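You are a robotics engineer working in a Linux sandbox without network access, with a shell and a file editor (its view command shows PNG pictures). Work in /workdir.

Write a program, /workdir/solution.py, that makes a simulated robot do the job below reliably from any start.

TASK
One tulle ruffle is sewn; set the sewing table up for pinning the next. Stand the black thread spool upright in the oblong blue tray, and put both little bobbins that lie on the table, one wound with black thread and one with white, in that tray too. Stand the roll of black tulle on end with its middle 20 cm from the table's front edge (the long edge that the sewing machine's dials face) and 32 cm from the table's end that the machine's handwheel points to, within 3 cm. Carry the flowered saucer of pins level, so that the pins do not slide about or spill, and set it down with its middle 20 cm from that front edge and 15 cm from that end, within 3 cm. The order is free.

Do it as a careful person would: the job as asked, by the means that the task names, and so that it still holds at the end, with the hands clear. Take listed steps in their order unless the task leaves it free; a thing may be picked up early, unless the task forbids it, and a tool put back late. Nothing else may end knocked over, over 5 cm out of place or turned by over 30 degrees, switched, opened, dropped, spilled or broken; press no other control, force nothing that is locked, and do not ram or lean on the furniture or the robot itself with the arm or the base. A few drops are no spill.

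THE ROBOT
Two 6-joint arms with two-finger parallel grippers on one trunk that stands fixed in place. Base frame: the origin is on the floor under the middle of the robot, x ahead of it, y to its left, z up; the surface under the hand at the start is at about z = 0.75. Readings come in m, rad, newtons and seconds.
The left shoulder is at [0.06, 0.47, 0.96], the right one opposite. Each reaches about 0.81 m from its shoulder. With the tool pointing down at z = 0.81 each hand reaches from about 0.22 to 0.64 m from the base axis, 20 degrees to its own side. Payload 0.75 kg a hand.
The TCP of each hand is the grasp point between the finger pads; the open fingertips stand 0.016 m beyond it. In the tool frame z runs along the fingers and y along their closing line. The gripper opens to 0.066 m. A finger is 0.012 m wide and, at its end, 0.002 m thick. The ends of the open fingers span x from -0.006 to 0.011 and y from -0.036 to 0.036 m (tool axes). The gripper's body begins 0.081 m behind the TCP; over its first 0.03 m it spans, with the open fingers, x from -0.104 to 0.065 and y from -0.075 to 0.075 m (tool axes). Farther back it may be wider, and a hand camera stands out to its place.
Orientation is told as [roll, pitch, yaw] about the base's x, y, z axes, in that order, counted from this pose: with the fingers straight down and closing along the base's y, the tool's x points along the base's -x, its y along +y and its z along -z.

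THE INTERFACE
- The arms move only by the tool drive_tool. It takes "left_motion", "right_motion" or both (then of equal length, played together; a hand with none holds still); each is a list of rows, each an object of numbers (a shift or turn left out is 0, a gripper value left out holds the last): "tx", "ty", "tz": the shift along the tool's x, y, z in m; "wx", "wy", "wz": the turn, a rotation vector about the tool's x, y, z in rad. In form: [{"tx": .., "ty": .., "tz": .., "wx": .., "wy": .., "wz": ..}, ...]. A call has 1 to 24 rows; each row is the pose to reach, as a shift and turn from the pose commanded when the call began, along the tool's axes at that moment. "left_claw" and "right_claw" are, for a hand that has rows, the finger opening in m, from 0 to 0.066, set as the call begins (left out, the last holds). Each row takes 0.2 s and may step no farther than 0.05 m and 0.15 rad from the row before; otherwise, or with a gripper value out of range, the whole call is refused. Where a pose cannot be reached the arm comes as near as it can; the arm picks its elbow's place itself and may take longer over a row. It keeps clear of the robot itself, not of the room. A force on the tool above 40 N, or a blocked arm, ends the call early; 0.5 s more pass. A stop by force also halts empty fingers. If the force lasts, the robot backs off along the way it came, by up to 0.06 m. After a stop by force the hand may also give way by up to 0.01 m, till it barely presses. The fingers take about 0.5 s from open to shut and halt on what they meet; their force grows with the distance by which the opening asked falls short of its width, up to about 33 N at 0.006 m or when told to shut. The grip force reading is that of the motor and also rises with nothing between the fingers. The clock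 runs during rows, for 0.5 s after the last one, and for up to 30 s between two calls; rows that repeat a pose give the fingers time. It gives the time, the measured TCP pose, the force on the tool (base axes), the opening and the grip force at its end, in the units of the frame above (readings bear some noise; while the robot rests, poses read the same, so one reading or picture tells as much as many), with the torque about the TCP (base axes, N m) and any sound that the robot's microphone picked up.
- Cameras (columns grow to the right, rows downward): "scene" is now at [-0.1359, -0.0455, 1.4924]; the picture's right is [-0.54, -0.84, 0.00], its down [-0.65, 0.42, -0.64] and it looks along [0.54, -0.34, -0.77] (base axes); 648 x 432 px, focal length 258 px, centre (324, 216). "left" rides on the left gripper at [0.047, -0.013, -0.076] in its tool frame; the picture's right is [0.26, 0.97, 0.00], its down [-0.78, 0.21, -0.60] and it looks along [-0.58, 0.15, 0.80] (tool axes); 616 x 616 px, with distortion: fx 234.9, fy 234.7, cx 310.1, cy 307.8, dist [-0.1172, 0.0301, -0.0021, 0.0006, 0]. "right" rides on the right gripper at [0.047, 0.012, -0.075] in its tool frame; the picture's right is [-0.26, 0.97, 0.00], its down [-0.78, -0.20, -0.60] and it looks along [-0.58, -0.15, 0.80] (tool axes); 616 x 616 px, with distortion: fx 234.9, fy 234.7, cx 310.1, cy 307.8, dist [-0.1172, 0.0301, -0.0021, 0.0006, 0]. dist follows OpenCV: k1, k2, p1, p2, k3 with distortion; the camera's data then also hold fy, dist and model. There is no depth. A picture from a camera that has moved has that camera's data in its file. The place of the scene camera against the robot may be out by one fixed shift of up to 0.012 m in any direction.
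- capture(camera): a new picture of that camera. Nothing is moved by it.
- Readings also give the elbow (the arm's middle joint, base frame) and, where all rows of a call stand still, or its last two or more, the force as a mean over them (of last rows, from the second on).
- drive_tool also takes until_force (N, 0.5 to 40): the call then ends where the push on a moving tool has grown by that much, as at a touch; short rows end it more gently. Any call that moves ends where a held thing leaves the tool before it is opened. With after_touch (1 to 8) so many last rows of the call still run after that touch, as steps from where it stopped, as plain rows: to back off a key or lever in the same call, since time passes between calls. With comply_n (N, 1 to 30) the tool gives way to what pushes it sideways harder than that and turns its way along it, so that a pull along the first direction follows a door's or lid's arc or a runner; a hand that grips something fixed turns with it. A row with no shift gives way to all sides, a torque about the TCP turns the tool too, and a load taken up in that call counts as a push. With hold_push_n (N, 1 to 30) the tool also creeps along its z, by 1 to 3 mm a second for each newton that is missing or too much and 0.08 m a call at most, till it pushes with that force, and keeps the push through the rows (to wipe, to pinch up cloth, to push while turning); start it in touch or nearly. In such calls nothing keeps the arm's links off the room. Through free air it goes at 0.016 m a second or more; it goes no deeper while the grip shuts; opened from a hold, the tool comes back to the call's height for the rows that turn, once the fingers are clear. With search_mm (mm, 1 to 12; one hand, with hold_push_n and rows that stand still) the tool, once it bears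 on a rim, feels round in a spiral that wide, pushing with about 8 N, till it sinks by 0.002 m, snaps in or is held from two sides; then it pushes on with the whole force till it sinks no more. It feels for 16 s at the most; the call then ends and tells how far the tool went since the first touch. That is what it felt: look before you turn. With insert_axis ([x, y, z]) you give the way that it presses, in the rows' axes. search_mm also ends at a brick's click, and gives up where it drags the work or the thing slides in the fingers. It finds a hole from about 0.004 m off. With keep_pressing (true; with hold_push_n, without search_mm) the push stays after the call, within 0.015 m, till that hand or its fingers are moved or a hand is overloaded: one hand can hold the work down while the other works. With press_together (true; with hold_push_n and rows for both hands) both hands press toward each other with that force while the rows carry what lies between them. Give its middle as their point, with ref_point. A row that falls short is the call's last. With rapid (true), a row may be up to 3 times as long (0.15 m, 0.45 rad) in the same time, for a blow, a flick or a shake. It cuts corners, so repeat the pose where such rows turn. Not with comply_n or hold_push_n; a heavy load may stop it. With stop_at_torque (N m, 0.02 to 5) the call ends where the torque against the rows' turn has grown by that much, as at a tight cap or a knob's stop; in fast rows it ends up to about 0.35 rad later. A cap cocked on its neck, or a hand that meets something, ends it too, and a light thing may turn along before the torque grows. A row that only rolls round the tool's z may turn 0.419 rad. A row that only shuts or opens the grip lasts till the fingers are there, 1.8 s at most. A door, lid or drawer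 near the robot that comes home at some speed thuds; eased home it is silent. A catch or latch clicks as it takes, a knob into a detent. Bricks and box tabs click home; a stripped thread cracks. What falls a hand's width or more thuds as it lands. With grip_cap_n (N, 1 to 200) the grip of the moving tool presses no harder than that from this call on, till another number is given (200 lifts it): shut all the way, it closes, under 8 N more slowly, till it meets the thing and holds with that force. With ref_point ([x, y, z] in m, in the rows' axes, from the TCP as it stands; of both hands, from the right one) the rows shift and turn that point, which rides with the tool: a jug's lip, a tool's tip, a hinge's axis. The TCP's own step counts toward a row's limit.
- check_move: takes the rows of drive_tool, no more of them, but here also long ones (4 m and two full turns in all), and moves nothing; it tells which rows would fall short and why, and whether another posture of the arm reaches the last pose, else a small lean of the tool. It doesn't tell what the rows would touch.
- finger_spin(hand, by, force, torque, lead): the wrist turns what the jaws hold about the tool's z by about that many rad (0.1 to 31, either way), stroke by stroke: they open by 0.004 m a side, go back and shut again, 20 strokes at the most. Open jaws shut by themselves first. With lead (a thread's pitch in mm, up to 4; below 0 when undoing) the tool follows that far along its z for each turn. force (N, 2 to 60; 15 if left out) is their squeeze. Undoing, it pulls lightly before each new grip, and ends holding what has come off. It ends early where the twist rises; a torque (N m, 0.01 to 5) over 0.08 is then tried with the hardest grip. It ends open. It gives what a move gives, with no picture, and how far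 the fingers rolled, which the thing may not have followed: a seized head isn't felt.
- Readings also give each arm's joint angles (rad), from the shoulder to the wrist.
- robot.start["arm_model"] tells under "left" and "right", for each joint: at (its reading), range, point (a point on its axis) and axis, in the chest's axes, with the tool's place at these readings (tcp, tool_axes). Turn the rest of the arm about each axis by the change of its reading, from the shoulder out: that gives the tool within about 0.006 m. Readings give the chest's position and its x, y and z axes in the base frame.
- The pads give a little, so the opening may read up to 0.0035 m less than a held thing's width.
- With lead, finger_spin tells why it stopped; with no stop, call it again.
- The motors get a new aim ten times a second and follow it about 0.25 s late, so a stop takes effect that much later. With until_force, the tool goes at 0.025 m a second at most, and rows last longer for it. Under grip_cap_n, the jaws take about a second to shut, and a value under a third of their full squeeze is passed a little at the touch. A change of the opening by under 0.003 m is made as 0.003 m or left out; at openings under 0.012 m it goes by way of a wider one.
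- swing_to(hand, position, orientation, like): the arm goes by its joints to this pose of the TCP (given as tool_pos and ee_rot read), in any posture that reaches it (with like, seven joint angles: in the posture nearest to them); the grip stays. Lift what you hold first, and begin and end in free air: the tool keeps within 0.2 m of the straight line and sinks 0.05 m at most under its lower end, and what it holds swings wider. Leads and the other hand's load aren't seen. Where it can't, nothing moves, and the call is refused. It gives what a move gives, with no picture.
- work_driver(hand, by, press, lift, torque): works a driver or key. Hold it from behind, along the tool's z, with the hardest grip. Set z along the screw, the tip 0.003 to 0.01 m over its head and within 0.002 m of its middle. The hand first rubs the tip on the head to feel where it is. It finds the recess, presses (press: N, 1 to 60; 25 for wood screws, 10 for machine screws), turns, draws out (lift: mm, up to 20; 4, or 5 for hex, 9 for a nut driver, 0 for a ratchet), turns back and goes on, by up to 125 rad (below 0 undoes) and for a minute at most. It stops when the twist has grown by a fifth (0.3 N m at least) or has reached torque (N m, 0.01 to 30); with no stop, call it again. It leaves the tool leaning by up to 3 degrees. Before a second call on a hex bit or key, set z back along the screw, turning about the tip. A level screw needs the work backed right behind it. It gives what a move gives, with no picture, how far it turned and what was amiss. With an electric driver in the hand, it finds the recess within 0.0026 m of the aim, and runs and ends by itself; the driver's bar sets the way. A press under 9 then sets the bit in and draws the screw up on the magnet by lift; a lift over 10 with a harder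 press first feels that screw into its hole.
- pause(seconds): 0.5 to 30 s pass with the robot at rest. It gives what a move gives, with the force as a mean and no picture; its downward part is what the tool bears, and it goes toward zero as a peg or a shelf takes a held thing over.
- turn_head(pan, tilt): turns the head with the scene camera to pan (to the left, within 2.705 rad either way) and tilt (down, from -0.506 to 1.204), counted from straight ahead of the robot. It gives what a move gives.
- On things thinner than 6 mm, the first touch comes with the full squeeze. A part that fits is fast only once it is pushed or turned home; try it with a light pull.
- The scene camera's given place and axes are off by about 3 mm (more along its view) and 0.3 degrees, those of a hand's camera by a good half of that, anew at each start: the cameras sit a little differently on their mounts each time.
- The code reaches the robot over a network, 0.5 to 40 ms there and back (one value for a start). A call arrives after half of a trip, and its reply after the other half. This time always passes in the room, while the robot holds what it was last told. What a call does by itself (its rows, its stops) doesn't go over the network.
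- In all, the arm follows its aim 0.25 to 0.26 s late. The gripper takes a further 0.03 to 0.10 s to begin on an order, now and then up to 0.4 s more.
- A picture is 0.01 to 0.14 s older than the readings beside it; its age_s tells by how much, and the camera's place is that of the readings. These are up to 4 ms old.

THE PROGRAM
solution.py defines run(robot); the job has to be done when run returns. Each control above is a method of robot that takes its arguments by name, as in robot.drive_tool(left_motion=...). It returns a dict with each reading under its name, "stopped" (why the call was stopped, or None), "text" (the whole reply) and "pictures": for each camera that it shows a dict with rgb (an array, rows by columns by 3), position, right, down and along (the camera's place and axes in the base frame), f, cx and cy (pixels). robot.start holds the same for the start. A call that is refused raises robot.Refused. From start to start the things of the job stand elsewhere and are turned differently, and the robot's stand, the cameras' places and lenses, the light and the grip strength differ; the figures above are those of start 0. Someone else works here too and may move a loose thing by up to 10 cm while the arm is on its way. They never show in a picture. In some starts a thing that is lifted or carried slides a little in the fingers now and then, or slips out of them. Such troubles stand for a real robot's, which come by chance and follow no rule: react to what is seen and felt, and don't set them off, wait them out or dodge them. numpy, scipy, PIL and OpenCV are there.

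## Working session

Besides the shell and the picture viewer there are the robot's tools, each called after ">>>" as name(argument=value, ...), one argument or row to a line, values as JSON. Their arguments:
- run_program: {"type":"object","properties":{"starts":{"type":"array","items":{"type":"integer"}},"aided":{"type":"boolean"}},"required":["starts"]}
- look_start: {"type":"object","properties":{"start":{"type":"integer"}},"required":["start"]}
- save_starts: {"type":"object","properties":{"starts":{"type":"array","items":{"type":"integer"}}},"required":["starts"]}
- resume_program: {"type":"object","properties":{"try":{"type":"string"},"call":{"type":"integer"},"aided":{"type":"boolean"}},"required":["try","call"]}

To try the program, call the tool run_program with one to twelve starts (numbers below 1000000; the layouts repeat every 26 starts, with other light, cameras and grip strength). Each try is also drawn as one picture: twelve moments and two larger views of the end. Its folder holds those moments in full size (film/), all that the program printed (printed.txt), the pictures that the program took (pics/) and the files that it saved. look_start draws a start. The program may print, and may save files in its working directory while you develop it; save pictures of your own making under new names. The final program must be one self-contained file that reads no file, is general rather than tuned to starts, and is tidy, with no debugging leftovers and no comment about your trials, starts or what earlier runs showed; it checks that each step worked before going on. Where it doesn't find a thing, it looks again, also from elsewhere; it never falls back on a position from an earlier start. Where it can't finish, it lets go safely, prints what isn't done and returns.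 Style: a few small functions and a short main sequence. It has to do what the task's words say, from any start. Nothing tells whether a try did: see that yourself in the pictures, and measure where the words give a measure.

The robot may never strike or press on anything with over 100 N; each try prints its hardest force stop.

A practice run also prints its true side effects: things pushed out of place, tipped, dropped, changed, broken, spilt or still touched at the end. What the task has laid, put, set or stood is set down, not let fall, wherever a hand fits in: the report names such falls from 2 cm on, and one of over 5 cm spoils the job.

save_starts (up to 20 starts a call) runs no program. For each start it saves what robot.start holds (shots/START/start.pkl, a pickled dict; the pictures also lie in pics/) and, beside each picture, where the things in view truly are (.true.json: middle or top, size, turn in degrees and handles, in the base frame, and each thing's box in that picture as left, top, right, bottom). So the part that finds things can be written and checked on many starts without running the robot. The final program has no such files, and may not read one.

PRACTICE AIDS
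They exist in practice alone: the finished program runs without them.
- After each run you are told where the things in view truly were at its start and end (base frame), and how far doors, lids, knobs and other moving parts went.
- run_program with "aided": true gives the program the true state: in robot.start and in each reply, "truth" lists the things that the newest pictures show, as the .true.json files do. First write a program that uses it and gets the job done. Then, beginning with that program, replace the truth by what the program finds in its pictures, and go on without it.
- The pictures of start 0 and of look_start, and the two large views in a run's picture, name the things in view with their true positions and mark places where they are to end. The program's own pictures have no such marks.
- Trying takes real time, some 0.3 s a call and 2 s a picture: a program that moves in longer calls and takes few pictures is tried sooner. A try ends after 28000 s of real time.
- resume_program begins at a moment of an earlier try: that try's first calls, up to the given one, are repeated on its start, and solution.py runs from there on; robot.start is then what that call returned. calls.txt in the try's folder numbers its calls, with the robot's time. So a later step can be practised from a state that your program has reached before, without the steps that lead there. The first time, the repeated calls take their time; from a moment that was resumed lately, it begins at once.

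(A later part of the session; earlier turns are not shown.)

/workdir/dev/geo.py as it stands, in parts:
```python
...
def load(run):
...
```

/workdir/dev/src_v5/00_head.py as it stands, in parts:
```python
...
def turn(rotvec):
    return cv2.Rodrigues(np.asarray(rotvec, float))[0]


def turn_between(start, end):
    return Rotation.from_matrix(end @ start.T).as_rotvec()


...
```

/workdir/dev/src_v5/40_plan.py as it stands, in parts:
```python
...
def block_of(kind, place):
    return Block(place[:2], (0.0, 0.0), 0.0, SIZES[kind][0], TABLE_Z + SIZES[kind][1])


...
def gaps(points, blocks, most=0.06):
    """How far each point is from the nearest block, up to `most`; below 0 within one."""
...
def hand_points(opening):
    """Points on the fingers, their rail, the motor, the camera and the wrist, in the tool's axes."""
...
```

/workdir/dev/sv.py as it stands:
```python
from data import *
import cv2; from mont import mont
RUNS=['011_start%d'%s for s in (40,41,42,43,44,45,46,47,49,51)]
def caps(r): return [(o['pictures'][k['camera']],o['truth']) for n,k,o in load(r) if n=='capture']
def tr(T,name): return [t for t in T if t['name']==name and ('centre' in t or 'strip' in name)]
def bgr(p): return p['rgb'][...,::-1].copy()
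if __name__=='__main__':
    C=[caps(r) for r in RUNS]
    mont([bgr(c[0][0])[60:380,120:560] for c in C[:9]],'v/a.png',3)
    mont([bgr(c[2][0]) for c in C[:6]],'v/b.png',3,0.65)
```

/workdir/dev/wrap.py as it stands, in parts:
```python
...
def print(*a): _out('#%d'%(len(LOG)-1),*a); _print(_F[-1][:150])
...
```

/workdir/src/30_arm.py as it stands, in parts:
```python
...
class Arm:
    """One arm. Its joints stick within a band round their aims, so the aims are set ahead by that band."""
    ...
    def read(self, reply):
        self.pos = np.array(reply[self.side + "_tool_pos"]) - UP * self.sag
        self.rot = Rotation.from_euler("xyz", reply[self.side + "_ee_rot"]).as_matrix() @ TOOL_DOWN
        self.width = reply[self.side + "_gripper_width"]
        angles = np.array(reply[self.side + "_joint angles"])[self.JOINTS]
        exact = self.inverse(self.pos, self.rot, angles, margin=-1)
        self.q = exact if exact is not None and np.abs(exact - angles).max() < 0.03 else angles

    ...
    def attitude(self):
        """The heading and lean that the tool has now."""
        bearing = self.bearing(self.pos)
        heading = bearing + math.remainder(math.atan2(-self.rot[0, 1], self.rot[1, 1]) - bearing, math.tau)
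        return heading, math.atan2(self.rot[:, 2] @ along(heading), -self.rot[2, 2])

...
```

```bash
cd /workdir; cat src/60_handle.py src/70_tray.py
```

```text
# ---------------------------------------------------------------- picking up and setting down

# How a thing is taken from above: the fingers' opening, the point of the tool that goes to the thing's axis, how far
# under the thing's top that is, the grip's force, and the opening to let go.
Grasp = namedtuple("Grasp", "opening point depth force release")
GRASPS = {"bobbin": Grasp(0.038, (PAD_X, 0, 0.011), 0.004, 7, 0.029),
          "spool": Grasp(0.046, (PAD_X, 0, 0.004), 0.019, 12, 0.04),
          "roll": Grasp(0.045, (0.003, 0.0295, 0), 0.010, 20, 0.038)}
HELD_WIDTHS = {"bobbin": (0.016, 0.024), "spool": (0.021, 0.031), "roll": (0.018, 0.034), "saucer": (0.001, 0.008)}
LEANS = np.radians([0, 8, -8, 16, -16, 24, -24, -32])  # the last one only to reach under the base plate's edge


def planned_load(kind, lean):
    up = UP @ tool_axes(0, lean)
    return Load(kind, GRASPS[kind].point + up * (GRASPS[kind].depth - 0.004 * abs(math.sin(lean))), up)


def pick_stance(table, arm, kind, top, lean):
    """Where to stand for a pick. Headings that were tried in vain are shunned."""
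    def heading_cost(heading):
        return 0.5 * min(heading + 0.2, 0) ** 2 + 2 * sum(abs(heading - other) < 0.6 for other in table.shunned)

    tops, load, shape = at(top, TABLE_Z + SIZES[kind][1])[None], planned_load(kind, lean), hand_points(GRASPS[kind].opening)
    return (best_stance(arm, tops, 0, load, lean, shape, table.blocks(top), heading_cost)
            or best_stance(arm, tops, 15, load, lean, shape, table.blocks(top, BARE_PLATE), heading_cost))


def put_stance(table, arm, load, feet, costs, lean, heading, but=None):
    """Where to stand to set a load down on one of these places, turning it as little as may be."""
    shape = np.r_[hand_points(GRASPS[load.kind].release), load_points(load)]
    return best_stance(arm, feet + UP * SIZES[load.kind][1], costs, load, lean, shape, table.blocks(but),
                       lambda other: 0.2 * (other - heading) ** 2) if len(feet) else None


Transfer = namedtuple("Transfer", "cost arm pick end")


def plan_transfer(table, kind, top, places):
    """The arm and stance for a pick after which that arm can also set the thing down, and where its top ends; or None."""
    plans = []
    for lean in LEANS if kind == "bobbin" else LEANS[:-1]:
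        for arm in table.arms.values():
            bar = min((plan.cost for plan in plans), default=np.inf) - (lean / 0.3) ** 2
            pick, load = pick_stance(table, arm, kind, top, lean), planned_load(kind, lean)
            put = pick and pick.cost < bar and put_stance(table, arm, load, *places, lean, pick.heading, but=top)
            if put:
                plans.append(Transfer(pick.cost + put.cost, arm, pick, put.pos + tool_axes(put.heading, lean) @ load.top))
    return min(plans, key=lambda plan: plan.cost, default=None)


def holds(arm):
    low, high = HELD_WIDTHS[arm.load.kind]
    return low < arm.width < high


def check_grip(arm):
    if not holds(arm):
        raise Setback(f"the {arm.load.kind} is not in the fingers")


def come_down(arm, load, top, rot, stops, locate):
    """Come down on a thing along the fingers, looking anew at each stop. Returns where its top is."""
    for rise, slack, most in stops:
        for attempt in range(3):
            if rise < stops[0][0] or attempt:
                arm.glide(top - rot @ load.top + backward(rot) * rise, rot, 0.012)
            seen = top if load.kind == "roll" and not rise else locate(top)  # a finger in the roll's core hides it
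            if seen is None or length((seen - top)[:2]) > most:
                raise Setback(f"the {load.kind} is not where it was")
            top = seen
            arm.calibrate(top, TABLE_Z + SIZES[load.kind][1])
            miss = top - rot @ load.top - arm.pos
            if length(miss - backward(rot) * miss[2] if rise else miss) < slack:
                break
    return top


def pick_up(table, arm, kind, top, stance, locate):
    """Take a thing; locate(top) tells where its top is now. If it is gone, back off and look from a little farther."""
    grasp, load, rot = GRASPS[kind], planned_load(kind, stance.lean), tool_axes(stance.heading, stance.lean)
    clear = 0.028 - grasp.point[2] + grasp.depth
    stops = ((clear + 0.045, 0.015, 0.035), (clear, 0.004, 0.012), (0, 0.003, 0.012))  # height, slack, most it may have moved
    above = stance.pos + backward(rot) * stops[0][0]
    table.shunned.append(stance.heading)
    table.move(arm, above, stance.heading, stance.lean)
    arm.fingers(grasp.opening, 2)
    try:
        top = come_down(arm, load, top, rot, stops, locate)
    except Setback:
        arm.glide(arm.pos + backward(rot) * (above[2] - arm.pos[2]), step=0.012)
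        arm.glide(arm.pos + 0.03 * (UP + along(stance.heading)), opening=0.066)
        locate(top)
        raise
    arm.fingers(0.0, 6, grip_cap_n=grasp.force)
    if arm.width > HELD_WIDTHS[kind][1]:  # a fingertip drags on the table
        arm.glide(arm.pos + UP * 0.002)
    measured = (top - arm.pos) @ arm.rot
    arm.load = load._replace(top=np.array([measured[0], load.top[1], measured[2]]))
    check_grip(arm)
    table.shunned.clear()
    return top


def measure_load(arm, view):
    """See where a bobbin, spool or roll sits in the fingers."""
    kind, top = arm.load.kind, arm.pos + arm.rot @ arm.load.top
    if kind == "roll":
        seen = [circle.centre for circle in [follow_core(view, top)] if circle.share > 0.5]
    else:
        seen = find_flanges(view, top - 0.02, top + 0.02, top[2], SIZES[kind][0])
    if seen:
        arm.load = arm.load._replace(top=(seen[0] - arm.pos) @ arm.rot)


def lower(arm, pos, rot):
    """Go down to a pose and on in small steps, till the load is borne; then take the last push off."""
    arm.glide(pos + UP * 0.004, rot, 0.006)
    for _ in range(5):
        aim, height = arm.aim, arm.pos[2]
        arm.glide(at(pos, height - 0.0035), rot, 0.004)
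        if arm.pos[2] > height - 0.0012:
            arm.drive([aim])
            break


def leave_core(arm, top):
    """Draw the finger a little out of the roll. If the roll rises with it, set it back and try another opening."""
    start, before = arm.pos, follow_core(arm.view(), top)
    for opening in (0.034, 0.042, 0.031, 0.038):
        arm.glide(start + backward(arm.rot) * 0.016, step=0.005)
        after = follow_core(arm.view(), top + UP * 0.008)
        if after.centre[2] - before.centre[2] < (arm.pos[2] - start[2]) / 2:
            return
        arm.glide(start, step=0.005)
        arm.fingers(opening, 4)


def let_go(arm):
    """Open a little and rise clear of what was held. Returns where its top is."""
    start, top, kind = arm.pos, arm.pos + arm.rot @ arm.load.top, arm.load.kind
    arm.load = None
    arm.fingers(GRASPS[kind].release, 4)
    if kind == "roll":
        leave_core(arm, at(top, TABLE_Z + SIZES[kind][1]))
    arm.glide(start + backward(arm.rot) * 0.06, step=0.01)
    return top


def free_places(table, kind, centre, spread, but=None):
    """Places on the bare front of the table round a centre, with a cost for their distance from it."""
    feet = plane(centre[:2] - spread, centre[:2] + spread + 0.001, TABLE_Z, spread / 3).reshape(-1, 3)
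    tray = [Block(table.tray.foot[:2], TRAY_HALF, table.tray.yaw, 0.0, TABLE_Z + TRAY_HEIGHT)] if table.tray else []
    inset = feet - table.place(0, 0)
    room = np.minimum(gaps(feet, table.blocks(but) + tray), inset[:, :2].min(1) - 0.02)
    feet = feet[(room > SIZES[kind][0] + 0.01) & (inset[:, 0] < BARE_DEPTH)]
    return feet, 10 * length((feet - centre)[:, :2]) / max(spread / 0.09, 0.3)


def set_on_table(table, arm, places):
    """Stand the load on one of these places. Returns where its top is."""
    heading, lean = arm.attitude()
    stance = put_stance(table, arm, arm.load, *places, lean, heading)
    if not stance:
        raise Setback(f"there is no room for the {arm.load.kind}")
    rot = tool_axes(stance.heading, lean)
    top = stance.pos + rot @ arm.load.top
    table.move(arm, stance.pos + UP * CARRY_HEIGHT, stance.heading, lean)
    check_grip(arm)
    measure_load(arm, arm.view())
    lower(arm, top - rot @ arm.load.top, rot)
    return let_go(arm)


# ---------------------------------------------------------------- bobbins and spool

RELAY = np.array([0.3, 0.0, TABLE_Z])  # both hands reach the table round here
TRAY_LOOKS = ((0, 0.02), (0.6, 0.045), (-0.6, 0.03), (0, 0.055))  # the hand's swivel, and how far beyond the tray it is


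def look_from(table, arm, pos, heading, lean):
    table.move(arm, pos, heading, lean)
    if not arm.load and arm.width < 0.06:
        arm.fingers(0.066, 2)
    return table.look(arm)


def look_out(table, need, most=len(LOOKOUTS)):
    """Go from one lookout to the next while need() gives None. Returns need()."""
    for _ in range(most):
        if need() is None:
            side, x, y, *attitude = next(table.lookouts)
            look_from(table, table.arms[side], np.array([x, y, 0.95]), *np.radians(attitude))
    return need()


def look_into_tray(table, arm, swivel, beyond):
    """Look at the tray from a little beyond it, where the fingers don't hide it; at a far one, with the hand leant."""
    heading = max(arm.bearing(table.tray.foot), -0.3) + swivel
    for lean in np.radians([0, 8, 16, 24, 32]):
        pos = at(table.tray.foot, TABLE_Z + 0.13) + (beyond - 0.12 * lean) * along(heading)
        if arm.stretch(pos, tool_axes(heading, lean)) < MAX_STRETCH:
            return look_from(table, arm, pos, heading, lean)
    return Sight(None, None, [], [])


def tray_places(table, kind):
    """Places on the tray's floor, with a cost. Bobbins keep away from the place that is meant for the spool."""
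    local = plane((-0.012, -0.03), (0.0121, 0.0301), TABLE_Z, 0.003).reshape(-1, 3) * [1, 1, 0] + UP * TRAY_FLOOR
    off = length(local[:, :2] - (-0.006, 0))
    return table.from_tray(local), 10 * np.maximum(1 - off / 0.035, 0) if kind == "bobbin" else 5 * off


def put_in_tray(table, arm):
    """Carry the load over the tray, look at both, and set it down on the floor."""
    (heading, lean), kind, seen_from_above = arm.attitude(), arm.load.kind, None
    for attempt, look in enumerate(TRAY_LOOKS):
        stance = put_stance(table, arm, arm.load, *tray_places(table, kind), lean, heading)
        if not stance:
            raise Setback(f"the {arm.side} hand finds no room in the tray")
        heading, rot = stance.heading, tool_axes(stance.heading, lean)
        spot = table.to_tray(stance.pos + rot @ arm.load.top)
        sight = look_from(table, arm, stance.pos + UP * 0.024, heading, lean)
        check_grip(arm)
        measure_load(arm, sight.view)
        pos = table.from_tray(spot) - rot @ arm.load.top
        if (sight.tray or seen_from_above) and length(pos - stance.pos) < 0.018:
            arm.glide(pos + UP * 0.02, rot, 0.01)
            lower(arm, pos, rot)
            measure_load(arm, arm.view())
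            if table.to_tray(arm.pos + arm.rot @ arm.load.top)[2] < spot[2] + 0.007 + 0.0015 * attempt:
                table.contents.append(Thing(kind, table.to_tray(let_go(arm)), True))
                return
            arm.glide(arm.pos + UP * 0.02, rot, 0.006)
            sight = sight._replace(tray=None)
        seen_from_above = not sight.tray and look_into_tray(table, arm, *look).tray
    raise Setback(f"the {kind} did not get down to the tray's floor")


def find_again(table, arm, kind, top):
    """Where the top of a bobbin or of the black spool is now, near where it was; None if it isn't seen there."""
    sight = table.look(arm)
    table.loose = [thing for thing in table.loose if thing.top is not top]
    near = [thing for thing in sight.loose if thing.kind == kind and length((thing.top - top)[:2]) < 0.04]
    if near:
        return min((thing.top for thing in near if thing.wanted), key=lambda other: length(other - top), default=None)
    return next(iter(find_flanges(sight.view, top - 0.02, top + 0.02, top[2], SIZES[kind][0], 0.45)), None)


def plan_relay(table, kind, top, bar):
    """A transfer to the middle of the table, if that and the next one to the tray cost clearly less than bar."""
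    relay = bar > 6 and plan_transfer(table, kind, top, free_places(table, kind, RELAY, 0.12, but=top))
    onward = relay and plan_transfer(table, kind, relay.end, tray_places(table, kind))
    return relay if onward and relay.cost + onward.cost + 3.5 < bar else None


def fetch(table, thing):
    """Take a bobbin or the spool to the tray, or first to where the other hand reaches it. False if no hand can."""
    kind, top, _ = thing
    direct = plan_transfer(table, kind, top, tray_places(table, kind))
    relay = plan_relay(table, kind, top, direct.cost if direct else np.inf)
    if not (direct or relay):
        return False
    _, arm, stance, end = relay or direct
    top = pick_up(table, arm, kind, top, stance, lambda near: find_again(table, arm, kind, near))
    table.loose = [other for other in table.loose if other.top is not top]
    arm.glide(arm.pos + backward(arm.rot) * CARRY_HEIGHT, step=0.008)
    if relay:
        table.loose.append(thing._replace(top=set_on_table(table, arm, free_places(table, kind, end, 0.009))))
    else:
        put_in_tray(table, arm)
    return True


def missing_from_tray(table):
    """The kinds of thing that the tray still lacks, as seen from several sides if need be."""
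    arms = sorted(table.arms.values(), key=lambda arm: length(arm.shoulder - table.tray.foot) + 0.1 * length(arm.pos - table.tray.foot))
    expected, seen, found = len(table.contents), [], False
    for arm, look in itertools.product(arms, TRAY_LOOKS):
        sight = look_into_tray(table, arm, *look)
        seen, found = merged(seen, sight.inside, 0.02), found or sight.tray
        if found and len(seen) >= (3 if any(thing.kind == "spool" for thing in seen) else expected):
            break
    table.contents = seen
    if not found:
        table.tray = None
        raise Setback("the tray is not where it was")
    count = {kind: sum(thing.kind == kind and thing.wanted is not False for thing in seen) for kind in ("bobbin", "spool")}
    return ["bobbin"] * (2 - count["bobbin"]) + ["spool"] * (1 - count["spool"])


def loose_of(table, kind):
    return [thing for thing in table.loose if thing.kind == kind and thing.wanted]


def fill_tray(table):
    """True if the tray holds all three things; else fetch one of them."""
    if not table.loose and not table.contents:
        look_out(table, lambda: None, 3)
    if not (table.tray or survey(table, lambda: table.tray) or look_out(table, lambda: table.tray)):
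        raise Setback("the tray was not found")
    missing = missing_from_tray(table)
    if missing:
        look_out(table, lambda: loose_of(table, missing[0]) or None)
        if any(fetch(table, thing) for kind in dict.fromkeys(missing) for thing in loose_of(table, kind)):
            return False
    table.loose = [thing for thing in table.loose if not thing.wanted]
    if missing:
        raise Setback(f"no {missing[0]} was found that a hand gets at")
    return True
```

```bash
cd /workdir; cat src/80_large.py src/90_main.py
```

```text
# ---------------------------------------------------------------- roll and saucer

NEAR_ENOUGH = 0.015  # what the head's camera may show of the 3 cm allowed


def hand_goal(goal, seen_by_head, seen_by_hand):
    """A goal as the hand has to aim for it: the head and the hand see the same thing a little apart."""
    return goal + at(seen_by_hand - seen_by_head, 0)


def place_roll(table):
    """True if the roll stands at its place; else take it there, with one finger in its core."""
    seen, goal = survey(table, lambda: table.roll), table.place(0.2, 0.32)
    if seen is None:
        raise Setback("the roll was not found")
    if length((seen - goal)[:2]) < NEAR_ENOUGH:
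        return True
    plan = plan_transfer(table, "roll", seen, free_places(table, "roll", goal, 0.009, but=seen))
    if not plan:
        raise Setback("no hand gets the roll to its place")
    _, arm, stance, _ = plan

    def locate(top):
        circle = find_roll(arm.view(), top - 0.13, top + 0.13)
        table.roll = circle.centre if circle else table.roll
        return circle and circle.centre

    top = pick_up(table, arm, "roll", seen, stance, locate)
    table.roll = None
    arm.glide(arm.pos + UP * CARRY_HEIGHT, step=0.006)
    table.roll = set_on_table(table, arm, free_places(table, "roll", hand_goal(goal, seen, top), 0.009))
    return False


# The fingers take the saucer's sloping wall, one above the other. It hangs level when they point down by RIM_SLOPE;
# on the table they point down by RIM_DIP more, so that their rail stays clear of it.
RIM_SLOPE, RIM_DIP, RIM_OPENING = math.radians(32), math.radians(4.5), 0.022
# On the way to the rim: how far short of it and above it the hand stops to look, and how nearly it has to be there.
RIM_STOPS = ((0.08, 0.04, 0.02), (0.045, 0, 0.004), (0, 0, 0.003))


def rim_pose(saucer, heading, dip=RIM_DIP, back=0.0, rise=0.0):
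    """The pose with the saucer's wall between the fingers, or `back` m short of it."""
    level = turn(np.cross(UP, saucer.normal))
    rot = level @ tool_axes(heading, np.pi / 2 - RIM_SLOPE - dip, np.pi / 2)
    return saucer.centre - level @ (0.067 * along(heading) + 0.004 * UP) - rot @ (PAD_X, 0, back) + UP * rise, rot


def saucer_headings(table, arm, start, goal, firsts):
    """Headings for taking and leaving the saucer, between which the wrist stays bent and the hand clear."""
    start, goal = (Circle(at(place, TABLE_Z + SIZES["saucer"][1]), UP, 1) for place in (start, goal))
    blocks, shape, options = table.blocks(but=table.saucer), hand_points(RIM_OPENING), []
    for first in firsts:
        q = arm.posture(*rim_pose(start, first), margin=0.02)
        for last in np.radians([75, 60, 90]) if q is not None else ():
            path = arm.line(rim_pose(start, first, 0), rim_pose(goal, last, 0), q, np.linspace(0, 1, 9))
            if path:
                poses = [arm.forward(angles)[:2] for angles in path] + [rim_pose(start, first, back=0.06), rim_pose(goal, last, back=0.06)]
                gap = min(clearance(*pose, shape, blocks) for pose in poses)
                bend = np.abs(np.array(path)[:, 4])
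                options.append((100 * max(0.014 - gap, 0) + 3 * max(0.6 - bend.min(), 0) + 3 * max(bend.max() - 1.7, 0)
                                + 10 * max(arm.stretch(*poses[0]) - 0.88, 0) + 0.01 * len(options)
                                + 2 * sum(abs(first - other) < 0.1 for other in table.shunned), first, last))
    way = np.linspace(start.centre, goal.centre, 30)
    if not options or gaps(way, blocks, 0.1).min() < SIZES["saucer"][0] + 0.005:
        raise Setback("there is no way for the saucer")
    return min(options)[1:]


def reach_saucer(table, arm, heading):
    """Come up to the saucer, looking anew at each stop, till its wall is between the fingers. Returns its rim."""
    saucer = Circle(table.saucer, UP, 1)
    for back, rise, slack in RIM_STOPS:
        for _ in range(3):
            arm.glide(*rim_pose(saucer, heading, back=back, rise=rise), 0.02 if rise else 0.008)
            view, centre = arm.view(), saucer.centre
            saucer = find_saucer(view, centre - 0.15, centre + 0.15) if rise else follow_saucer(view, centre, saucer.normal)
            if not saucer or saucer.share < 0.55 or saucer.normal[2] < 0.98 or length(saucer.centre - centre) > (0.05 if rise else 0.016):
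                raise Setback("the saucer is not where it was")
            arm.calibrate(saucer.centre, TABLE_Z + SIZES["saucer"][1])
            if length(rim_pose(saucer, heading, back=back, rise=rise)[0] - arm.pos) < slack:
                break
    return saucer


def watch_saucer(arm):
    """See anew how the saucer sits in the fingers."""
    check_grip(arm)
    seen = follow_saucer(arm.view(), arm.pos + arm.rot @ arm.load.top, arm.rot @ arm.load.up)
    if seen.share > 0.5:
        arm.load = Load("saucer", (seen.centre - arm.pos) @ arm.rot, seen.normal @ arm.rot)


def carry_saucer(arm, saucer, goal, headings):
    """Pinch the saucer, lift it a little and carry it over the goal in short legs, levelling it for each."""
    pos, rot = rim_pose(saucer, headings[0], 0)
    way = at(goal, TABLE_Z + SIZES["saucer"][1]) - saucer.centre
    arm.load = Load("saucer", (saucer.centre - pos) @ rot, saucer.normal @ rot)
    arm.fingers(0.0, 4, grip_cap_n=10)
    arm.fingers(0.0, 2, grip_cap_n=200)
    for share in (0, *np.linspace(0, 1, 2 + int(length(way) / 0.13))):
        rot = tool_axes(np.interp(share, (0, 1), headings), np.pi / 2 - RIM_SLOPE, np.pi / 2)
        rot = turn(np.cross(rot @ arm.load.up, saucer.normal)) @ rot
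        arm.glide(saucer.centre + way * share + UP * 0.018 - rot @ arm.load.top, rot, 0.011 if share else 0.004)
        watch_saucer(arm)
        if arm.load.top[2] > 0.068 and share < 1:
            raise Setback("the saucer is sliding out of the fingers")


def land_saucer(arm):
    """Lower the saucer, its far side first, till the table tips it back in the fingers or pries them open."""
    hang, width, dipped = arm.load.up, arm.width, arm.rot @ turn([RIM_DIP, 0, 0])
    pos = at(arm.pos, TABLE_Z + SIZES["saucer"][1] - (arm.rot @ arm.load.top)[2])
    for rise in np.arange(0.016, -0.016, -0.0025):
        arm.glide(pos + UP * rise, dipped, 0.004)
        if arm.width < width + 0.0005:
            watch_saucer(arm)
        if arm.width >= width + 0.0005 or np.cross(hang, arm.load.up)[0] < -RIM_DIP / 2:
            return


def leave_saucer(table, arm):
    """Land the saucer if it is held, open the fingers bit by bit, draw them off its rim and park."""
    try:
        if arm.load and holds(arm):
            land_saucer(arm)
    finally:
        for opening in (0.0065, 0.0105, 0.015, RIM_OPENING) if arm.load else ():
            arm.fingers(opening, 2)
        arm.load = None
        if arm.pos[2] < TABLE_Z + 0.045:
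            arm.glide(arm.pos - 0.045 * arm.rot[:, 2], step=0.008)
        arm.glide(at(arm.pos, 0.97), step=0.03)
        table.park(arm, swing=True)


def place_saucer(table):
    """True if the saucer is at its place; else take it there."""
    seen, goal, arm = survey(table, lambda: table.saucer), table.place(0.2, 0.15), table.arms["right"]
    if seen is None:
        raise Setback("the saucer was not found")
    if length((seen - goal)[:2]) < NEAR_ENOUGH:
        return True
    first, _ = saucer_headings(table, arm, seen, goal, np.radians([45, 52, 38, 60, 30, 75, 90]))
    table.shunned.append(first)
    pos, rot = rim_pose(Circle(seen, UP, 1), first, back=RIM_STOPS[0][0])
    arm.fingers(RIM_OPENING, 2)
    arm.swing(at(pos, 0.97), rot)
    saucer = reach_saucer(table, arm, first)
    table.shunned.clear()
    goal = hand_goal(goal, seen, saucer.centre)
    carry_saucer(arm, saucer, goal, saucer_headings(table, arm, saucer.centre, goal, [first]))
    leave_saucer(table, arm)
    return False


# ---------------------------------------------------------------- the job

def recover(table):
    """Set down whatever is held and take the hands up."""
    for arm in table.arms.values():
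        if arm.rot[2, 2] > -0.7:  # a hand is turned this far up only at the saucer
            leave_saucer(table, arm)
        elif arm.load and holds(arm):
            kind = arm.load.kind
            top = set_on_table(table, arm, free_places(table, kind, arm.pos, 0.09))
            if kind == "roll":
                table.roll = top
            else:
                table.loose.append(Thing(kind, top, True))
        elif arm.load:
            let_go(arm)
        elif arm.pos[2] < TABLE_Z + 0.1:
            arm.glide(at(arm.pos, TABLE_Z + 0.11), step=0.012)


def persist(table, step):
    """Repeat a step till it finds its work done, recovering from setbacks. Returns how many goes that took, or None."""
    setbacks = 0
    for goes in range(1, 16):
        try:
            recover(table)
            if step(table):
                return goes
        except (Setback, table.robot.Refused, ValueError, cv2.error) as setback:
            print("Setback:", setback)
            setbacks += 1
            if setbacks > 6:
                break
    return None


def run(robot):
    table = Table(robot)
    persist(table, lambda table: park_arms(table, swing=True))
    steps = {"bobbins and spool into the tray": fill_tray, "roll to its place": place_roll, "saucer to its place": place_saucer}
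    goes = dict.fromkeys(steps)
    if persist(table, find_corner):
        for _ in range(3):
            goes = {name: persist(table, step) for name, step in steps.items()}
            if set(goes.values()) <= {1, None}:
                break
    if not persist(table, park_arms):
        print("Not done: taking the hands clear")
    for name in steps:
        if not goes[name]:
            print("Not done:", name)
```

```bash
cd /workdir; cat dev/wrap.py dev/hooks.py dev/lib.py; ls runs | tail -15; cat dev/rd.py; cat dev/pv.py
```

```text
# ================= DEV ONLY
import pickle, time, traceback
LOG=[]; _F=[]; _print=print
def _out(*a): _F.append(' '.join(map(str,a)))
def print(*a): _out('#%d'%(len(LOG)-1),*a); _print(_F[-1][:150])
np.set_printoptions(precision=4,suppress=True,linewidth=200)
class Rec:
    def __init__(s,robot):
        s.r=robot; s.start=robot.start; s.Refused=robot.Refused; LOG.append(('start',{},robot.start))
        if 'arm_model' not in s.start: s.start['arm_model']=pickle.load(open('/workdir/shots/0/start.pkl','rb'))['arm_model']
    def __getattr__(s,n):
        f=getattr(s.r,n)
        def g(**k):
            o=f(**k); LOG.append((n,k,o)); return o
        return g
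def truth(name=None):
    for n,k,o in LOG[::-1]:
        if o.get('truth'): return [t for t in o['truth'] if (name is None or t['name']==name) and ('centre' in t or 'strip' in t['name'])]
    return []
_run=run
def run(robot):
    try: _run(Rec(robot))
    except Exception: _out(traceback.format_exc()); _print(traceback.format_exc()[-600:])
    finally:
        for n,k,o in LOG:
            for p in o.get('pictures',{}).values(): p['png']=cv2.imencode('.png',p['rgb'])[1]; p['rgb']=None
        open('trace.txt','w').write('\n'.join(_F)+'\n')
        pickle.dump(LOG,open('log.pkl','wb'))
def _mm(a): return np.round(np.array(a)*1e3).astype(int)
def _wrap(name,fmt):
    f=globals()[name]
    def g(*a,**k):
        n=len(LOG); r=f(*a,**k)
        try:
            s=fmt(r,*a,**k)
            if s: _out('#%d-%d %s %s'%(n,len(LOG)-1,name,s))
        except Exception as e: _out('hook',name,repr(e))
        return r
    globals()[name]=g
_N={'bobbin':'wound bobbin','spool':'thread spool','roll':'tulle roll','saucer':'flowered saucer','tray':'bobbin tray'}
def _near(kind,p):
    T=[t for t in truth(_N[kind]) if 'foot_top_z' in t]
    return min(T,key=lambda t:length(np.array(t['centre'][:2])-p[:2])) if T else None
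def _d(kind,p):
    t=_near(kind,p)
    if t is None: return ''
    c=np.array([*t['centre'][:2],t['centre'][2]+(SIZES[kind][1]/2 if kind!='tray' else -0.008)])
    return 'e%s%s'%(_mm(p-c),'T%d'%t['tilt'] if t['tilt'] else '')
_look=Table.look
def _look2(table,arm):
    s=_look(table,arm)
    _out('#%d look %s tcp%s tray %s | %s | in %s'%(len(LOG)-1,arm.side[0],_mm(arm.pos),s.tray and '%s%s'%(_mm(s.tray.foot),_d('tray',s.tray.foot)),' '.join('%s%s%s%s'%(t.kind[0],{True:'K',False:'Y',None:''}[t.wanted] if t.kind=='spool' else '',_mm(t.top),_d(t.kind,t.top)) for t in s.loose),' '.join('%s%s'%(t.kind[0],_mm(t.top)) for t in s.inside)))
    return s
Table.look=_look2
_wrap('plan_transfer',lambda r,table,kind,*a:r and '%s %s h%.0f l%.0f c%.1f tot%.1f end%s'%(kind,r.arm.side,np.degrees(r.pick.heading),np.degrees(r.pick.lean),r.pick.cost,r.cost,_mm(r.end)))
_wrap('put_stance',lambda r,table,arm,*a,**k:arm.load and r and 'h%.0f c%.1f pos%s'%(np.degrees(r.heading),r.cost,_mm(r.pos)))
_wrap('pick_up',lambda r,table,arm,*a:'w%.4f top%s tcp%s sag%d'%(arm.width,_mm(arm.load.top),_mm(arm.pos),_mm(arm.sag)))
_wrap('measure_load',lambda r,arm,*a:'w%.4f top%s %s'%(arm.width,_mm(arm.load.top),_d(arm.load.kind,arm.pos+arm.rot@arm.load.top)))
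_wrap('lower',lambda r,arm,pos,rot:'off%s'%_mm(arm.pos-pos))
_wrap('find_corner',lambda r,table:'%s %.1f'%(_mm(table.corner[0]),np.degrees(table.corner[1]))+''.join(' e%s'%_mm(table.corner[0]-t['top']+[0.14,0.818,0]) for t in truth('sewing table front strip')[:1]))
_wrap('survey',lambda r,table,need:' '.join('%s %s'%(k,None if p is None else '%s%s'%(_mm(p),_d(k,p))) for k,p in (('roll',table.roll),('saucer',table.saucer),('tray',table.tray and table.tray.foot))))
_wrap('find_roll',lambda r,*a:'None' if r is None else '%s%s %.2f'%(_mm(r.centre),_d('roll',r.centre),r.share))
for _n in ('follow_saucer','find_saucer'): _wrap(_n,lambda r,view,*a:view.rgb.shape[0]>500 and ('None' if r is None else '%s%s n%s %.2f'%(_mm(r.centre),_d('saucer',r.centre),np.degrees(r.normal[:2]).round(1),r.share)))
_wrap('watch_saucer',lambda r,arm:'w%.4f c%s roll %.1f pitch %.1f z%d true%s'%(arm.width,_mm(arm.load.top),np.degrees(arm.load.up[0]),np.degrees(math.asin(-arm.load.up[2])),arm.pos[2]*1e3,[(t['centre'][2],t['tilt']) for t in truth('flowered saucer')]))
_wrap('saucer_headings',lambda r,*a:str(np.degrees(r)))
_wrap('follow_core',lambda r,view,top:'%s%s %.2f'%(_mm(r.centre),_d('roll',r.centre),r.share))
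import sys,glob; sys.path[:0]=['/workdir','/workdir/dev']
for _f in sorted(glob.glob('/workdir/src/*.py')): exec(compile(open(_f).read(),_f,'exec'))
from sv import *
np.set_printoptions(precision=3,suppress=True,linewidth=190)
def show(a): return np.clip(np.nan_to_num(a),0,255).astype(np.uint8)[...,::-1].copy()
033_start159
033_start163
033_start165
034_start103
034_start145
034_start155
034_start157
034_start158
034_start160
034_start161
034_start162
034_start164
034_start166
034_start167
034_start168
# usage: rd.py run a b : readings of calls a..b
import sys; sys.path[:0]=['/workdir','/workdir/dev']
from geo import *
np.set_printoptions(precision=4,suppress=True,linewidth=220)
L=load(sys.argv[1])
for i in range(int(sys.argv[2]),int(sys.argv[3])+1):
    n,k,o=L[i]
    if n=='capture':
        print(i,'cap',k['camera'],[(t['name'][6:10],np.round(np.array(t['centre'])*1e3).astype(int).tolist()) for t in o.get('truth',[]) if 'centre' in t and t['name'] in('wound bobbin','thread spool','tulle roll','flowered saucer')]); continue
    s='left' if ('left_motion' in k or k.get('hand')=='left') else 'right'
    rows=k.get(s+'_motion',[])
    print(i,n,s[0],len(rows),{a:b for a,b in k.items() if 'motion' not in a and a not in('like','orientation')},'t%.1f'%o['clock'],'pos',np.array(o[s+'_tool_pos']),'F',o[s+'_wrist_force'],'w',o[s+'_gripper_width'],'g',o[s+'_finger_force'],o['stopped'] or '')
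# usage: pv.py run idx... : montage of the captures at those log indices
import sys; sys.path[:0]=['/workdir','/workdir/dev']
from geo import *; from mont import mont
import os
L=load(sys.argv[1]); ims=[]
crop=os.environ.get('CROP'); sc=float(os.environ.get('SC',0.6)); cols=int(os.environ.get('COLS',3))
for i in map(int,sys.argv[2:]):
    n,k,o=L[i]; p=o['pictures'][k['camera']]; im=p['rgb'][...,::-1].copy()
    if crop: a,b,c,d=map(int,crop.split(',')); im=im[b:d,a:c].copy()
    cv2.putText(im,str(i),(5,25),0,0.8,(0,0,255),2); ims.append(im)
if os.path.exists('v/a.png'): os.remove('v/a.png')
mont(ims,'v/a.png',cols,sc)
```

```bash
cd /workdir; grep -n "" runs/034_start158/trace.txt | sed -n '1,200p' | cut -c1-220 | tail -60; sed -n 170,186p runs/034_start158/calls.txt | cut -c1-200
```

```text
55:#128-127 follow_core [ 322 -201  910]e[-2  3  0] 0.61
56:#130-129 follow_core [ 322 -201  910]e[-2  3  0] 0.67
57:#131-132 survey roll [ 326 -212  910]e[ 2 -8  0] saucer [ 737 -287  778]e[ 6 -9  0] tray [314  -1 750]
58:#133-133 survey roll [ 326 -212  910]e[ 2 -8  0] saucer [ 737 -287  778]e[ 6 -9  0] tray [314  -1 750]
59:#134-133 saucer_headings [45. 75.]
60:#138-137 follow_saucer [ 730 -281  781]e[-1 -3  3] n[-0.5 -0.9] 0.97
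61:#138-137 find_saucer [ 730 -281  781]e[-1 -3  3] n[-0.5 -0.9] 0.97
62:#140-139 follow_saucer [ 730 -281  777]e[-1 -3 -1] n[-0.5 -0.9] 0.84
63:#142-141 follow_saucer [ 730 -280  777]e[-1 -2 -1] n[-0.4 -0.8] 0.77
64:#142-141 saucer_headings [45. 75.]
65:#146-145 follow_saucer [ 724 -288  798]e[ -6 -10   4] n[ 0.9 -0.6] 0.66
66:#145-145 watch_saucer w0.0025 c[ 3 40 43] roll -0.6 pitch 31.7 z786 true[(0.78, 0)]
67:#148-147 follow_saucer [ 729 -282  797]e[ -6 -11   4]T1 n[-0.2 -0.7] 0.67
68:#147-147 watch_saucer w0.0025 c[ 3 40 44] roll -0.6 pitch 31.4 z784 true[(0.779, 1)]
69:#150-149 follow_saucer [ 631 -304  794]e[ -5 -11   3]T1 n[-0.4 -1. ] 0.66
70:#149-149 watch_saucer w0.0025 c[ 3 40 44] roll -0.8 pitch 31.4 z781 true[(0.777, 1)]
71:#152-151 follow_saucer [ 520 -324  796]e[-8 -9  5]T1 n[0.2 1.2] 0.50
72:#151-151 watch_saucer w0.0025 c[ 3 40 44] roll -0.8 pitch 31.4 z781 true[(0.777, 1)]
73:#154-153 follow_saucer [ 425 -344  794]e[ 0 -4 -1]T1 n[-1.5 -1.5] 0.70
74:#153-153 watch_saucer w0.0025 c[ 5 42 52] roll -0.3 pitch 32.4 z784 true[(0.781, 1)]
75:#156-155 follow_saucer [ 323 -377  798]e[ 1 -4  0]T1 n[-0.5 -0.9] 0.69
76:#155-155 watch_saucer w0.0025 c[ 4 42 52] roll -0.4 pitch 32.4 z789 true[(0.784, 1)]
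77:#158-157 follow_saucer [ 322 -377  789]e[ 2 -4  0]T4 n[0.9 3.4] 0.69
78:#157-157 watch_saucer w0.0025 c[ 4 42 50] roll -0.4 pitch 32.1 z784 true[(0.775, 4)]
79:#160-159 follow_saucer [ 322 -377  788]e[ 2 -3  0]T4 n[0.3 3.5] 0.73
80:#159-159 watch_saucer w0.0025 c[ 4 42 52] roll -0.4 pitch 32.4 z784 true[(0.774, 4)]
81:#162-161 follow_saucer [ 322 -377  784]e[ 1 -3 -1]T4 n[0.5 3.4] 0.73
82:#161-161 watch_saucer w0.0025 c[ 4 42 52] roll -0.4 pitch 32.5 z781 true[(0.771, 4)]
83:#164-163 follow_saucer [ 325 -379  780]e[ 2 -4 -1]T4 n[0.8 3.5] 0.70
84:#163-163 watch_saucer w0.0025 c[ 4 42 51] roll -0.4 pitch 32.2 z776 true[(0.767, 4)]
85:#166-165 follow_saucer [ 325 -378  780]e[ 2 -3  0]T4 n[0.6 3.2] 0.70
86:#165-165 watch_saucer w0.0025 c[ 4 42 52] roll -0.3 pitch 32.7 z776 true[(0.766, 4)]
87:#168-167 follow_saucer [ 324 -376  779]e[ 2 -3  0]T2 n[0.4 1.7] 0.72
88:#167-167 watch_saucer w0.0025 c[ 4 43 51] roll -0.6 pitch 34.1 z773 true[(0.765, 2)]
89:#170-169 follow_saucer [ 323 -376  778]e[ 1 -3  0]T1 n[0.  0.1] 0.68
90:#169-169 watch_saucer w0.0029 c[ 4 44 50] roll -0.4 pitch 35.7 z771 true[(0.764, 1)]
91:#177-177 survey roll [ 326 -212  910]e[ 2 -8  0] saucer [ 326 -384  778]e[  4 -11   0] tray [314  -1 750]
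92:#181 look r tcp[316   3 888] tray [324   7 750]e[-2  1  0] |  | in b[ 0 28 17] b[  3 -30  17] s[-16  -5  62]
93:#182-188 survey roll None saucer [ 324 -384  778]e[  2 -11   0] tray [324   7 750]
94:#188 Setback: the roll was not found
95:#189-194 survey roll [ 896 -258  910]e[ 518 -166   38]T90 saucer [ 324 -384  778]e[  2 -11   0] tray [324   7 750]
96:#194 Setback: no hand gets the roll to its place
97:#195-200 survey roll [764 100 910]e[386 192  38]T90 saucer [ 324 -384  778]e[  2 -11   0] tray [324   7 750]
98:#200 Setback: no hand gets the roll to its place
99:#201-206 survey roll None saucer [ 324 -384  778]e[  2 -11   0] tray [324   7 750]
100:#206 Setback: the roll was not found
101:#207-212 survey roll [762 100 910]e[384 192  38]T90 saucer [ 324 -384  778]e[  2 -11   0] tray [324   7 750]
102:#212 Setback: no hand gets the roll to its place
103:#213-214 survey roll [ 466 -126  910]e[ 88 -34  38]T90 saucer [ 325 -384  778]e[  3 -11   0] tray [324   7 750]
104:#215-214 plan_transfer roll right h-8 l8 c1.1 tot1.4 end[ 328 -212  910]
105:#218-217 find_roll None
106:#221-220 find_roll None
107:#220 Setback: the roll is not where it was
108:#221-222 survey roll [ 466 -126  910]e[ 88 -34  38]T90 saucer [ 325 -384  778]e[  3 -11   0] tray [324   7 750]
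109:#223-222 plan_transfer roll right h28 l8 c1.5 tot1.7 end[ 328 -212  910]
110:#226-225 find_roll None
111:#229-228 find_roll None
112:#228 Setback: the roll is not where it was
113:#229-230 survey roll [ 466 -126  910]e[ 88 -34  38]T90 saucer [ 325 -384  778]e[  3 -11   0] tray [324   7 750]
114:#230 Not done: roll to its place
170 293.6 s drive_tool
171 294.5 s drive_tool
172 295.6 s drive_tool
173 296.8 s drive_tool
174 299.5 s drive_tool
175 302.2 s drive_tool
176 303.9 s swing_to
177 303.9 s capture
178 308.7 s drive_tool
179 312.2 s drive_tool
180 314.2 s drive_tool
181 314.2 s capture
182 318.7 s drive_tool
183 322.4 s drive_tool
184 322.5 s capture
185 324.8 s turn_head
186 324.8 s capture
```

```bash
cd /workdir; python3 dev/rd.py 034_start158 176 184; cat > dev/t41.py <<'EOF'
from lib import *
from geo import load
L=load('034_start158')
class R: start=L[0][2]
arm=Arm(R,'right')
print(arm.points, arm.home[0])
roll=block_of('roll',np.array([0.324,-0.204,0.91]))
for i in (176,178,179,180,182,183):
    n,k,o=L[i]
    arm.read(o); print(i,arm.pos,np.degrees(arm.attitude()),'elbow',o['right_elbow'],'w',arm.width)
for a,b in ((176,178),(178,179),(179,180),(180,182),(182,183)):
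    arm.read(L[a][2]); p0,r0=arm.pos,arm.rot; q=arm.q
    arm.read(L[b][2]); p1,r1=arm.pos,arm.rot
    sh=hand_points(arm.width)
    for t in np.linspace(0,1,11):
        p=p0+(p1-p0)*t; r=turn(turn_between(r0,r1)*t)@r0
        g=gaps(p+sh@r.T,[roll]); j=g.argmin()
        print(a,b,round(t,1),p,'gap %.3f'%g[j],sh[j])
EOF
cd dev; python3 t41.py; ls ../runs/034_start158 ../runs/034_start158/film
```

```text
176 swing_to r 0 {'hand': 'right', 'position': [0.25, -0.56, 1.0239751652454294]} t303.9 pos [ 0.2474 -0.559   1.0154] F [0.2, -1.6, -7.6] w 0.0223 g 0.1 
177 cap scene [(' spo', [323, -5, 781]), ('bobb', [356, 5, 760]), ('bobb', [296, 3, 760]), ('roll', [324, -204, 830]), ('ed s', [322, -373, 764])]
178 drive_tool r 15 {} t308.7 pos [ 0.2339 -0.2705  0.9553] F [-6.6, -10.8, -2.2] w 0.0223 g 0.0 
179 drive_tool r 15 {} t312.2 pos [0.316 0.003 0.892] F [-8.8, -19.9, 5.3] w 0.0223 g 0.4 
180 drive_tool r 2 {'right_claw': 0.066} t314.2 pos [0.316  0.0032 0.892 ] F [0.5, 2.4, -0.8] w 0.0659 g 0.0 
181 cap right [(' spo', [322, 25, 781]), ('bobb', [355, 6, 760]), ('bobb', [295, 5, 760]), ('roll', [377, -93, 792]), ('ed s', [322, -373, 764]), (' spo', [310, 248, 777])]
182 drive_tool r 16 {} t318.7 pos [ 0.1855 -0.2666  0.9556] F [5.8, 12.6, -0.2] w 0.0659 g 0.1 
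183 drive_tool r 16 {} t322.4 pos [ 0.249  -0.558   1.0223] F [-9.0, 4.7, -7.7] w 0.0659 g 0.1 
184 cap scene [(' spo', [322, 26, 781]), ('bobb', [354, 7, 760]), ('bobb', [294, 5, 760]), ('roll', [378, -92, 792]), ('ed s', [322, -373, 764]), (' spo', [310, 248, 777])]
[[ 0.06  -0.47   0.912]
 [ 0.06  -0.47   0.96 ]
 [ 0.138 -0.459  1.256]
 [ 0.336 -0.431  1.243]
 [ 0.434 -0.417  1.237]
 [ 0.433 -0.417  1.132]] [ 0.432 -0.417  1.037]
176 [ 0.247 -0.559  1.015] [-25.225  -2.177] elbow [-0.0141, -0.4341, 1.255] w 0.0223
178 [ 0.234 -0.271  0.955] [18.003  3.896] elbow [0.0429, -0.49, 1.2651] w 0.0223
179 [0.316 0.003 0.892] [61.708  8.995] elbow [0.164, -0.2771, 1.1739] w 0.0223
180 [0.316 0.003 0.892] [61.708  8.995] elbow [0.164, -0.277, 1.173] w 0.0659
182 [ 0.185 -0.267  0.956] [18.478  4.011] elbow [0.035, -0.515, 1.2619] w 0.0659
183 [ 0.249 -0.558  1.022] [-25.497  -0.286] elbow [-0.0202, -0.433, 1.2531] w 0.0659
176 178 0.0 [ 0.247 -0.559  1.015] gap 0.060 [-0.    -0.011  0.016]
176 178 0.1 [ 0.246 -0.53   1.009] gap 0.060 [-0.    -0.011  0.016]
176 178 0.2 [ 0.245 -0.501  1.003] gap 0.060 [-0.    -0.011  0.016]
176 178 0.3 [ 0.243 -0.472  0.997] gap 0.060 [-0.    -0.011  0.016]
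176 178 0.4 [ 0.242 -0.444  0.991] gap 0.060 [-0.    -0.011  0.016]
176 178 0.5 [ 0.241 -0.415  0.985] gap 0.060 [-0.    -0.011  0.016]
176 178 0.6 [ 0.239 -0.386  0.979] gap 0.060 [-0.    -0.011  0.016]
176 178 0.7 [ 0.238 -0.357  0.973] gap 0.060 [-0.    -0.011  0.016]
176 178 0.8 [ 0.237 -0.328  0.967] gap 0.060 [-0.    -0.011  0.016]
176 178 0.9 [ 0.235 -0.299  0.961] gap 0.060 [-0.    -0.011  0.016]
176 178 1.0 [ 0.234 -0.271  0.955] gap 0.060 [-0.    -0.011  0.016]
178 179 0.0 [ 0.234 -0.271  0.955] gap 0.060 [-0.    -0.011  0.016]
178 179 0.1 [ 0.242 -0.243  0.949] gap 0.052 [-0.     0.011  0.016]
178 179 0.2 [ 0.25  -0.216  0.943] gap 0.032 [-0.    -0.013  0.016]
178 179 0.3 [ 0.259 -0.188  0.936] gap 0.018 [-0.    -0.013  0.016]
178 179 0.4 [ 0.267 -0.161  0.93 ] gap 0.016 [-0.    -0.013  0.016]
178 179 0.5 [ 0.275 -0.134  0.924] gap 0.025 [ 0.014 -0.02   0.   ]
178 179 0.6 [ 0.283 -0.106  0.917] gap 0.038 [ 0.016 -0.023 -0.01 ]
178 179 0.7 [ 0.291 -0.079  0.911] gap 0.055 [ 0.022 -0.029 -0.03 ]
178 179 0.8 [ 0.3   -0.052  0.905] gap 0.060 [-0.    -0.011  0.016]
178 179 0.9 [ 0.308 -0.024  0.898] gap 0.060 [-0.    -0.011  0.016]
178 179 1.0 [0.316 0.003 0.892] gap 0.060 [-0.    -0.011  0.016]
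179 180 0.0 [0.316 0.003 0.892] gap 0.060 [-0.    -0.033  0.016]
179 180 0.1 [0.316 0.003 0.892] gap 0.060 [-0.    -0.033  0.016]
179 180 0.2 [0.316 0.003 0.892] gap 0.060 [-0.    -0.033  0.016]
179 180 0.3 [0.316 0.003 0.892] gap 0.060 [-0.    -0.033  0.016]
179 180 0.4 [0.316 0.003 0.892] gap 0.060 [-0.    -0.033  0.016]
179 180 0.5 [0.316 0.003 0.892] gap 0.060 [-0.    -0.033  0.016]
179 180 0.6 [0.316 0.003 0.892] gap 0.060 [-0.    -0.033  0.016]
179 180 0.7 [0.316 0.003 0.892] gap 0.060 [-0.    -0.033  0.016]
179 180 0.8 [0.316 0.003 0.892] gap 0.060 [-0.    -0.033  0.016]
179 180 0.9 [0.316 0.003 0.892] gap 0.060 [-0.    -0.033  0.016]
179 180 1.0 [0.316 0.003 0.892] gap 0.060 [-0.    -0.033  0.016]
180 182 0.0 [0.316 0.003 0.892] gap 0.060 [-0.    -0.033  0.016]
180 182 0.1 [ 0.303 -0.024  0.898] gap 0.060 [-0.    -0.033  0.016]
180 182 0.2 [ 0.29  -0.051  0.905] gap 0.060 [-0.    -0.033  0.016]
180 182 0.3 [ 0.277 -0.078  0.911] gap 0.043 [ 0.019 -0.048 -0.02 ]
180 182 0.4 [ 0.264 -0.105  0.917] gap 0.030 [ 0.014 -0.042  0.   ]
180 182 0.5 [ 0.251 -0.132  0.924] gap 0.022 [-0.002 -0.039  0.008]
180 182 0.6 [ 0.238 -0.159  0.93 ] gap 0.024 [-0.002 -0.039  0.008]
180 182 0.7 [ 0.225 -0.186  0.937] gap 0.039 [-0.    -0.035  0.016]
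180 182 0.8 [ 0.212 -0.213  0.943] gap 0.060 [-0.    -0.033  0.016]
180 182 0.9 [ 0.199 -0.24   0.949] gap 0.060 [-0.    -0.033  0.016]
180 182 1.0 [ 0.185 -0.267  0.956] gap 0.060 [-0.    -0.033  0.016]
182 183 0.0 [ 0.185 -0.267  0.956] gap 0.060 [-0.    -0.033  0.016]
182 183 0.1 [ 0.192 -0.296  0.962] gap 0.060 [-0.    -0.033  0.016]
182 183 0.2 [ 0.198 -0.325  0.969] gap 0.060 [-0.    -0.033  0.016]
182 183 0.3 [ 0.205 -0.354  0.976] gap 0.060 [-0.    -0.033  0.016]
182 183 0.4 [ 0.211 -0.383  0.982] gap 0.060 [-0.    -0.033  0.016]
182 183 0.5 [ 0.217 -0.412  0.989] gap 0.060 [-0.    -0.033  0.016]
182 183 0.6 [ 0.224 -0.441  0.996] gap 0.060 [-0.    -0.033  0.016]
182 183 0.7 [ 0.23  -0.471  1.002] gap 0.060 [-0.    -0.033  0.016]
182 183 0.8 [ 0.236 -0.5    1.009] gap 0.060 [-0.    -0.033  0.016]
182 183 0.9 [ 0.243 -0.529  1.016] gap 0.060 [-0.    -0.033  0.016]
182 183 1.0 [ 0.249 -0.558  1.022] gap 0.060 [-0.    -0.033  0.016]
../runs/034_start158:
calls.txt
film
film.png
log.pkl
pics
printed.txt
solution.py
trace.txt

../runs/034_start158/film:
00_0s.png
01_23s.png
02_62s.png
03_106s.png
04_155s.png
05_218s.png
06_304s.png
07_333s.png
08_347s.png
09_355s.png
10_364s.png
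11_396s.png
```

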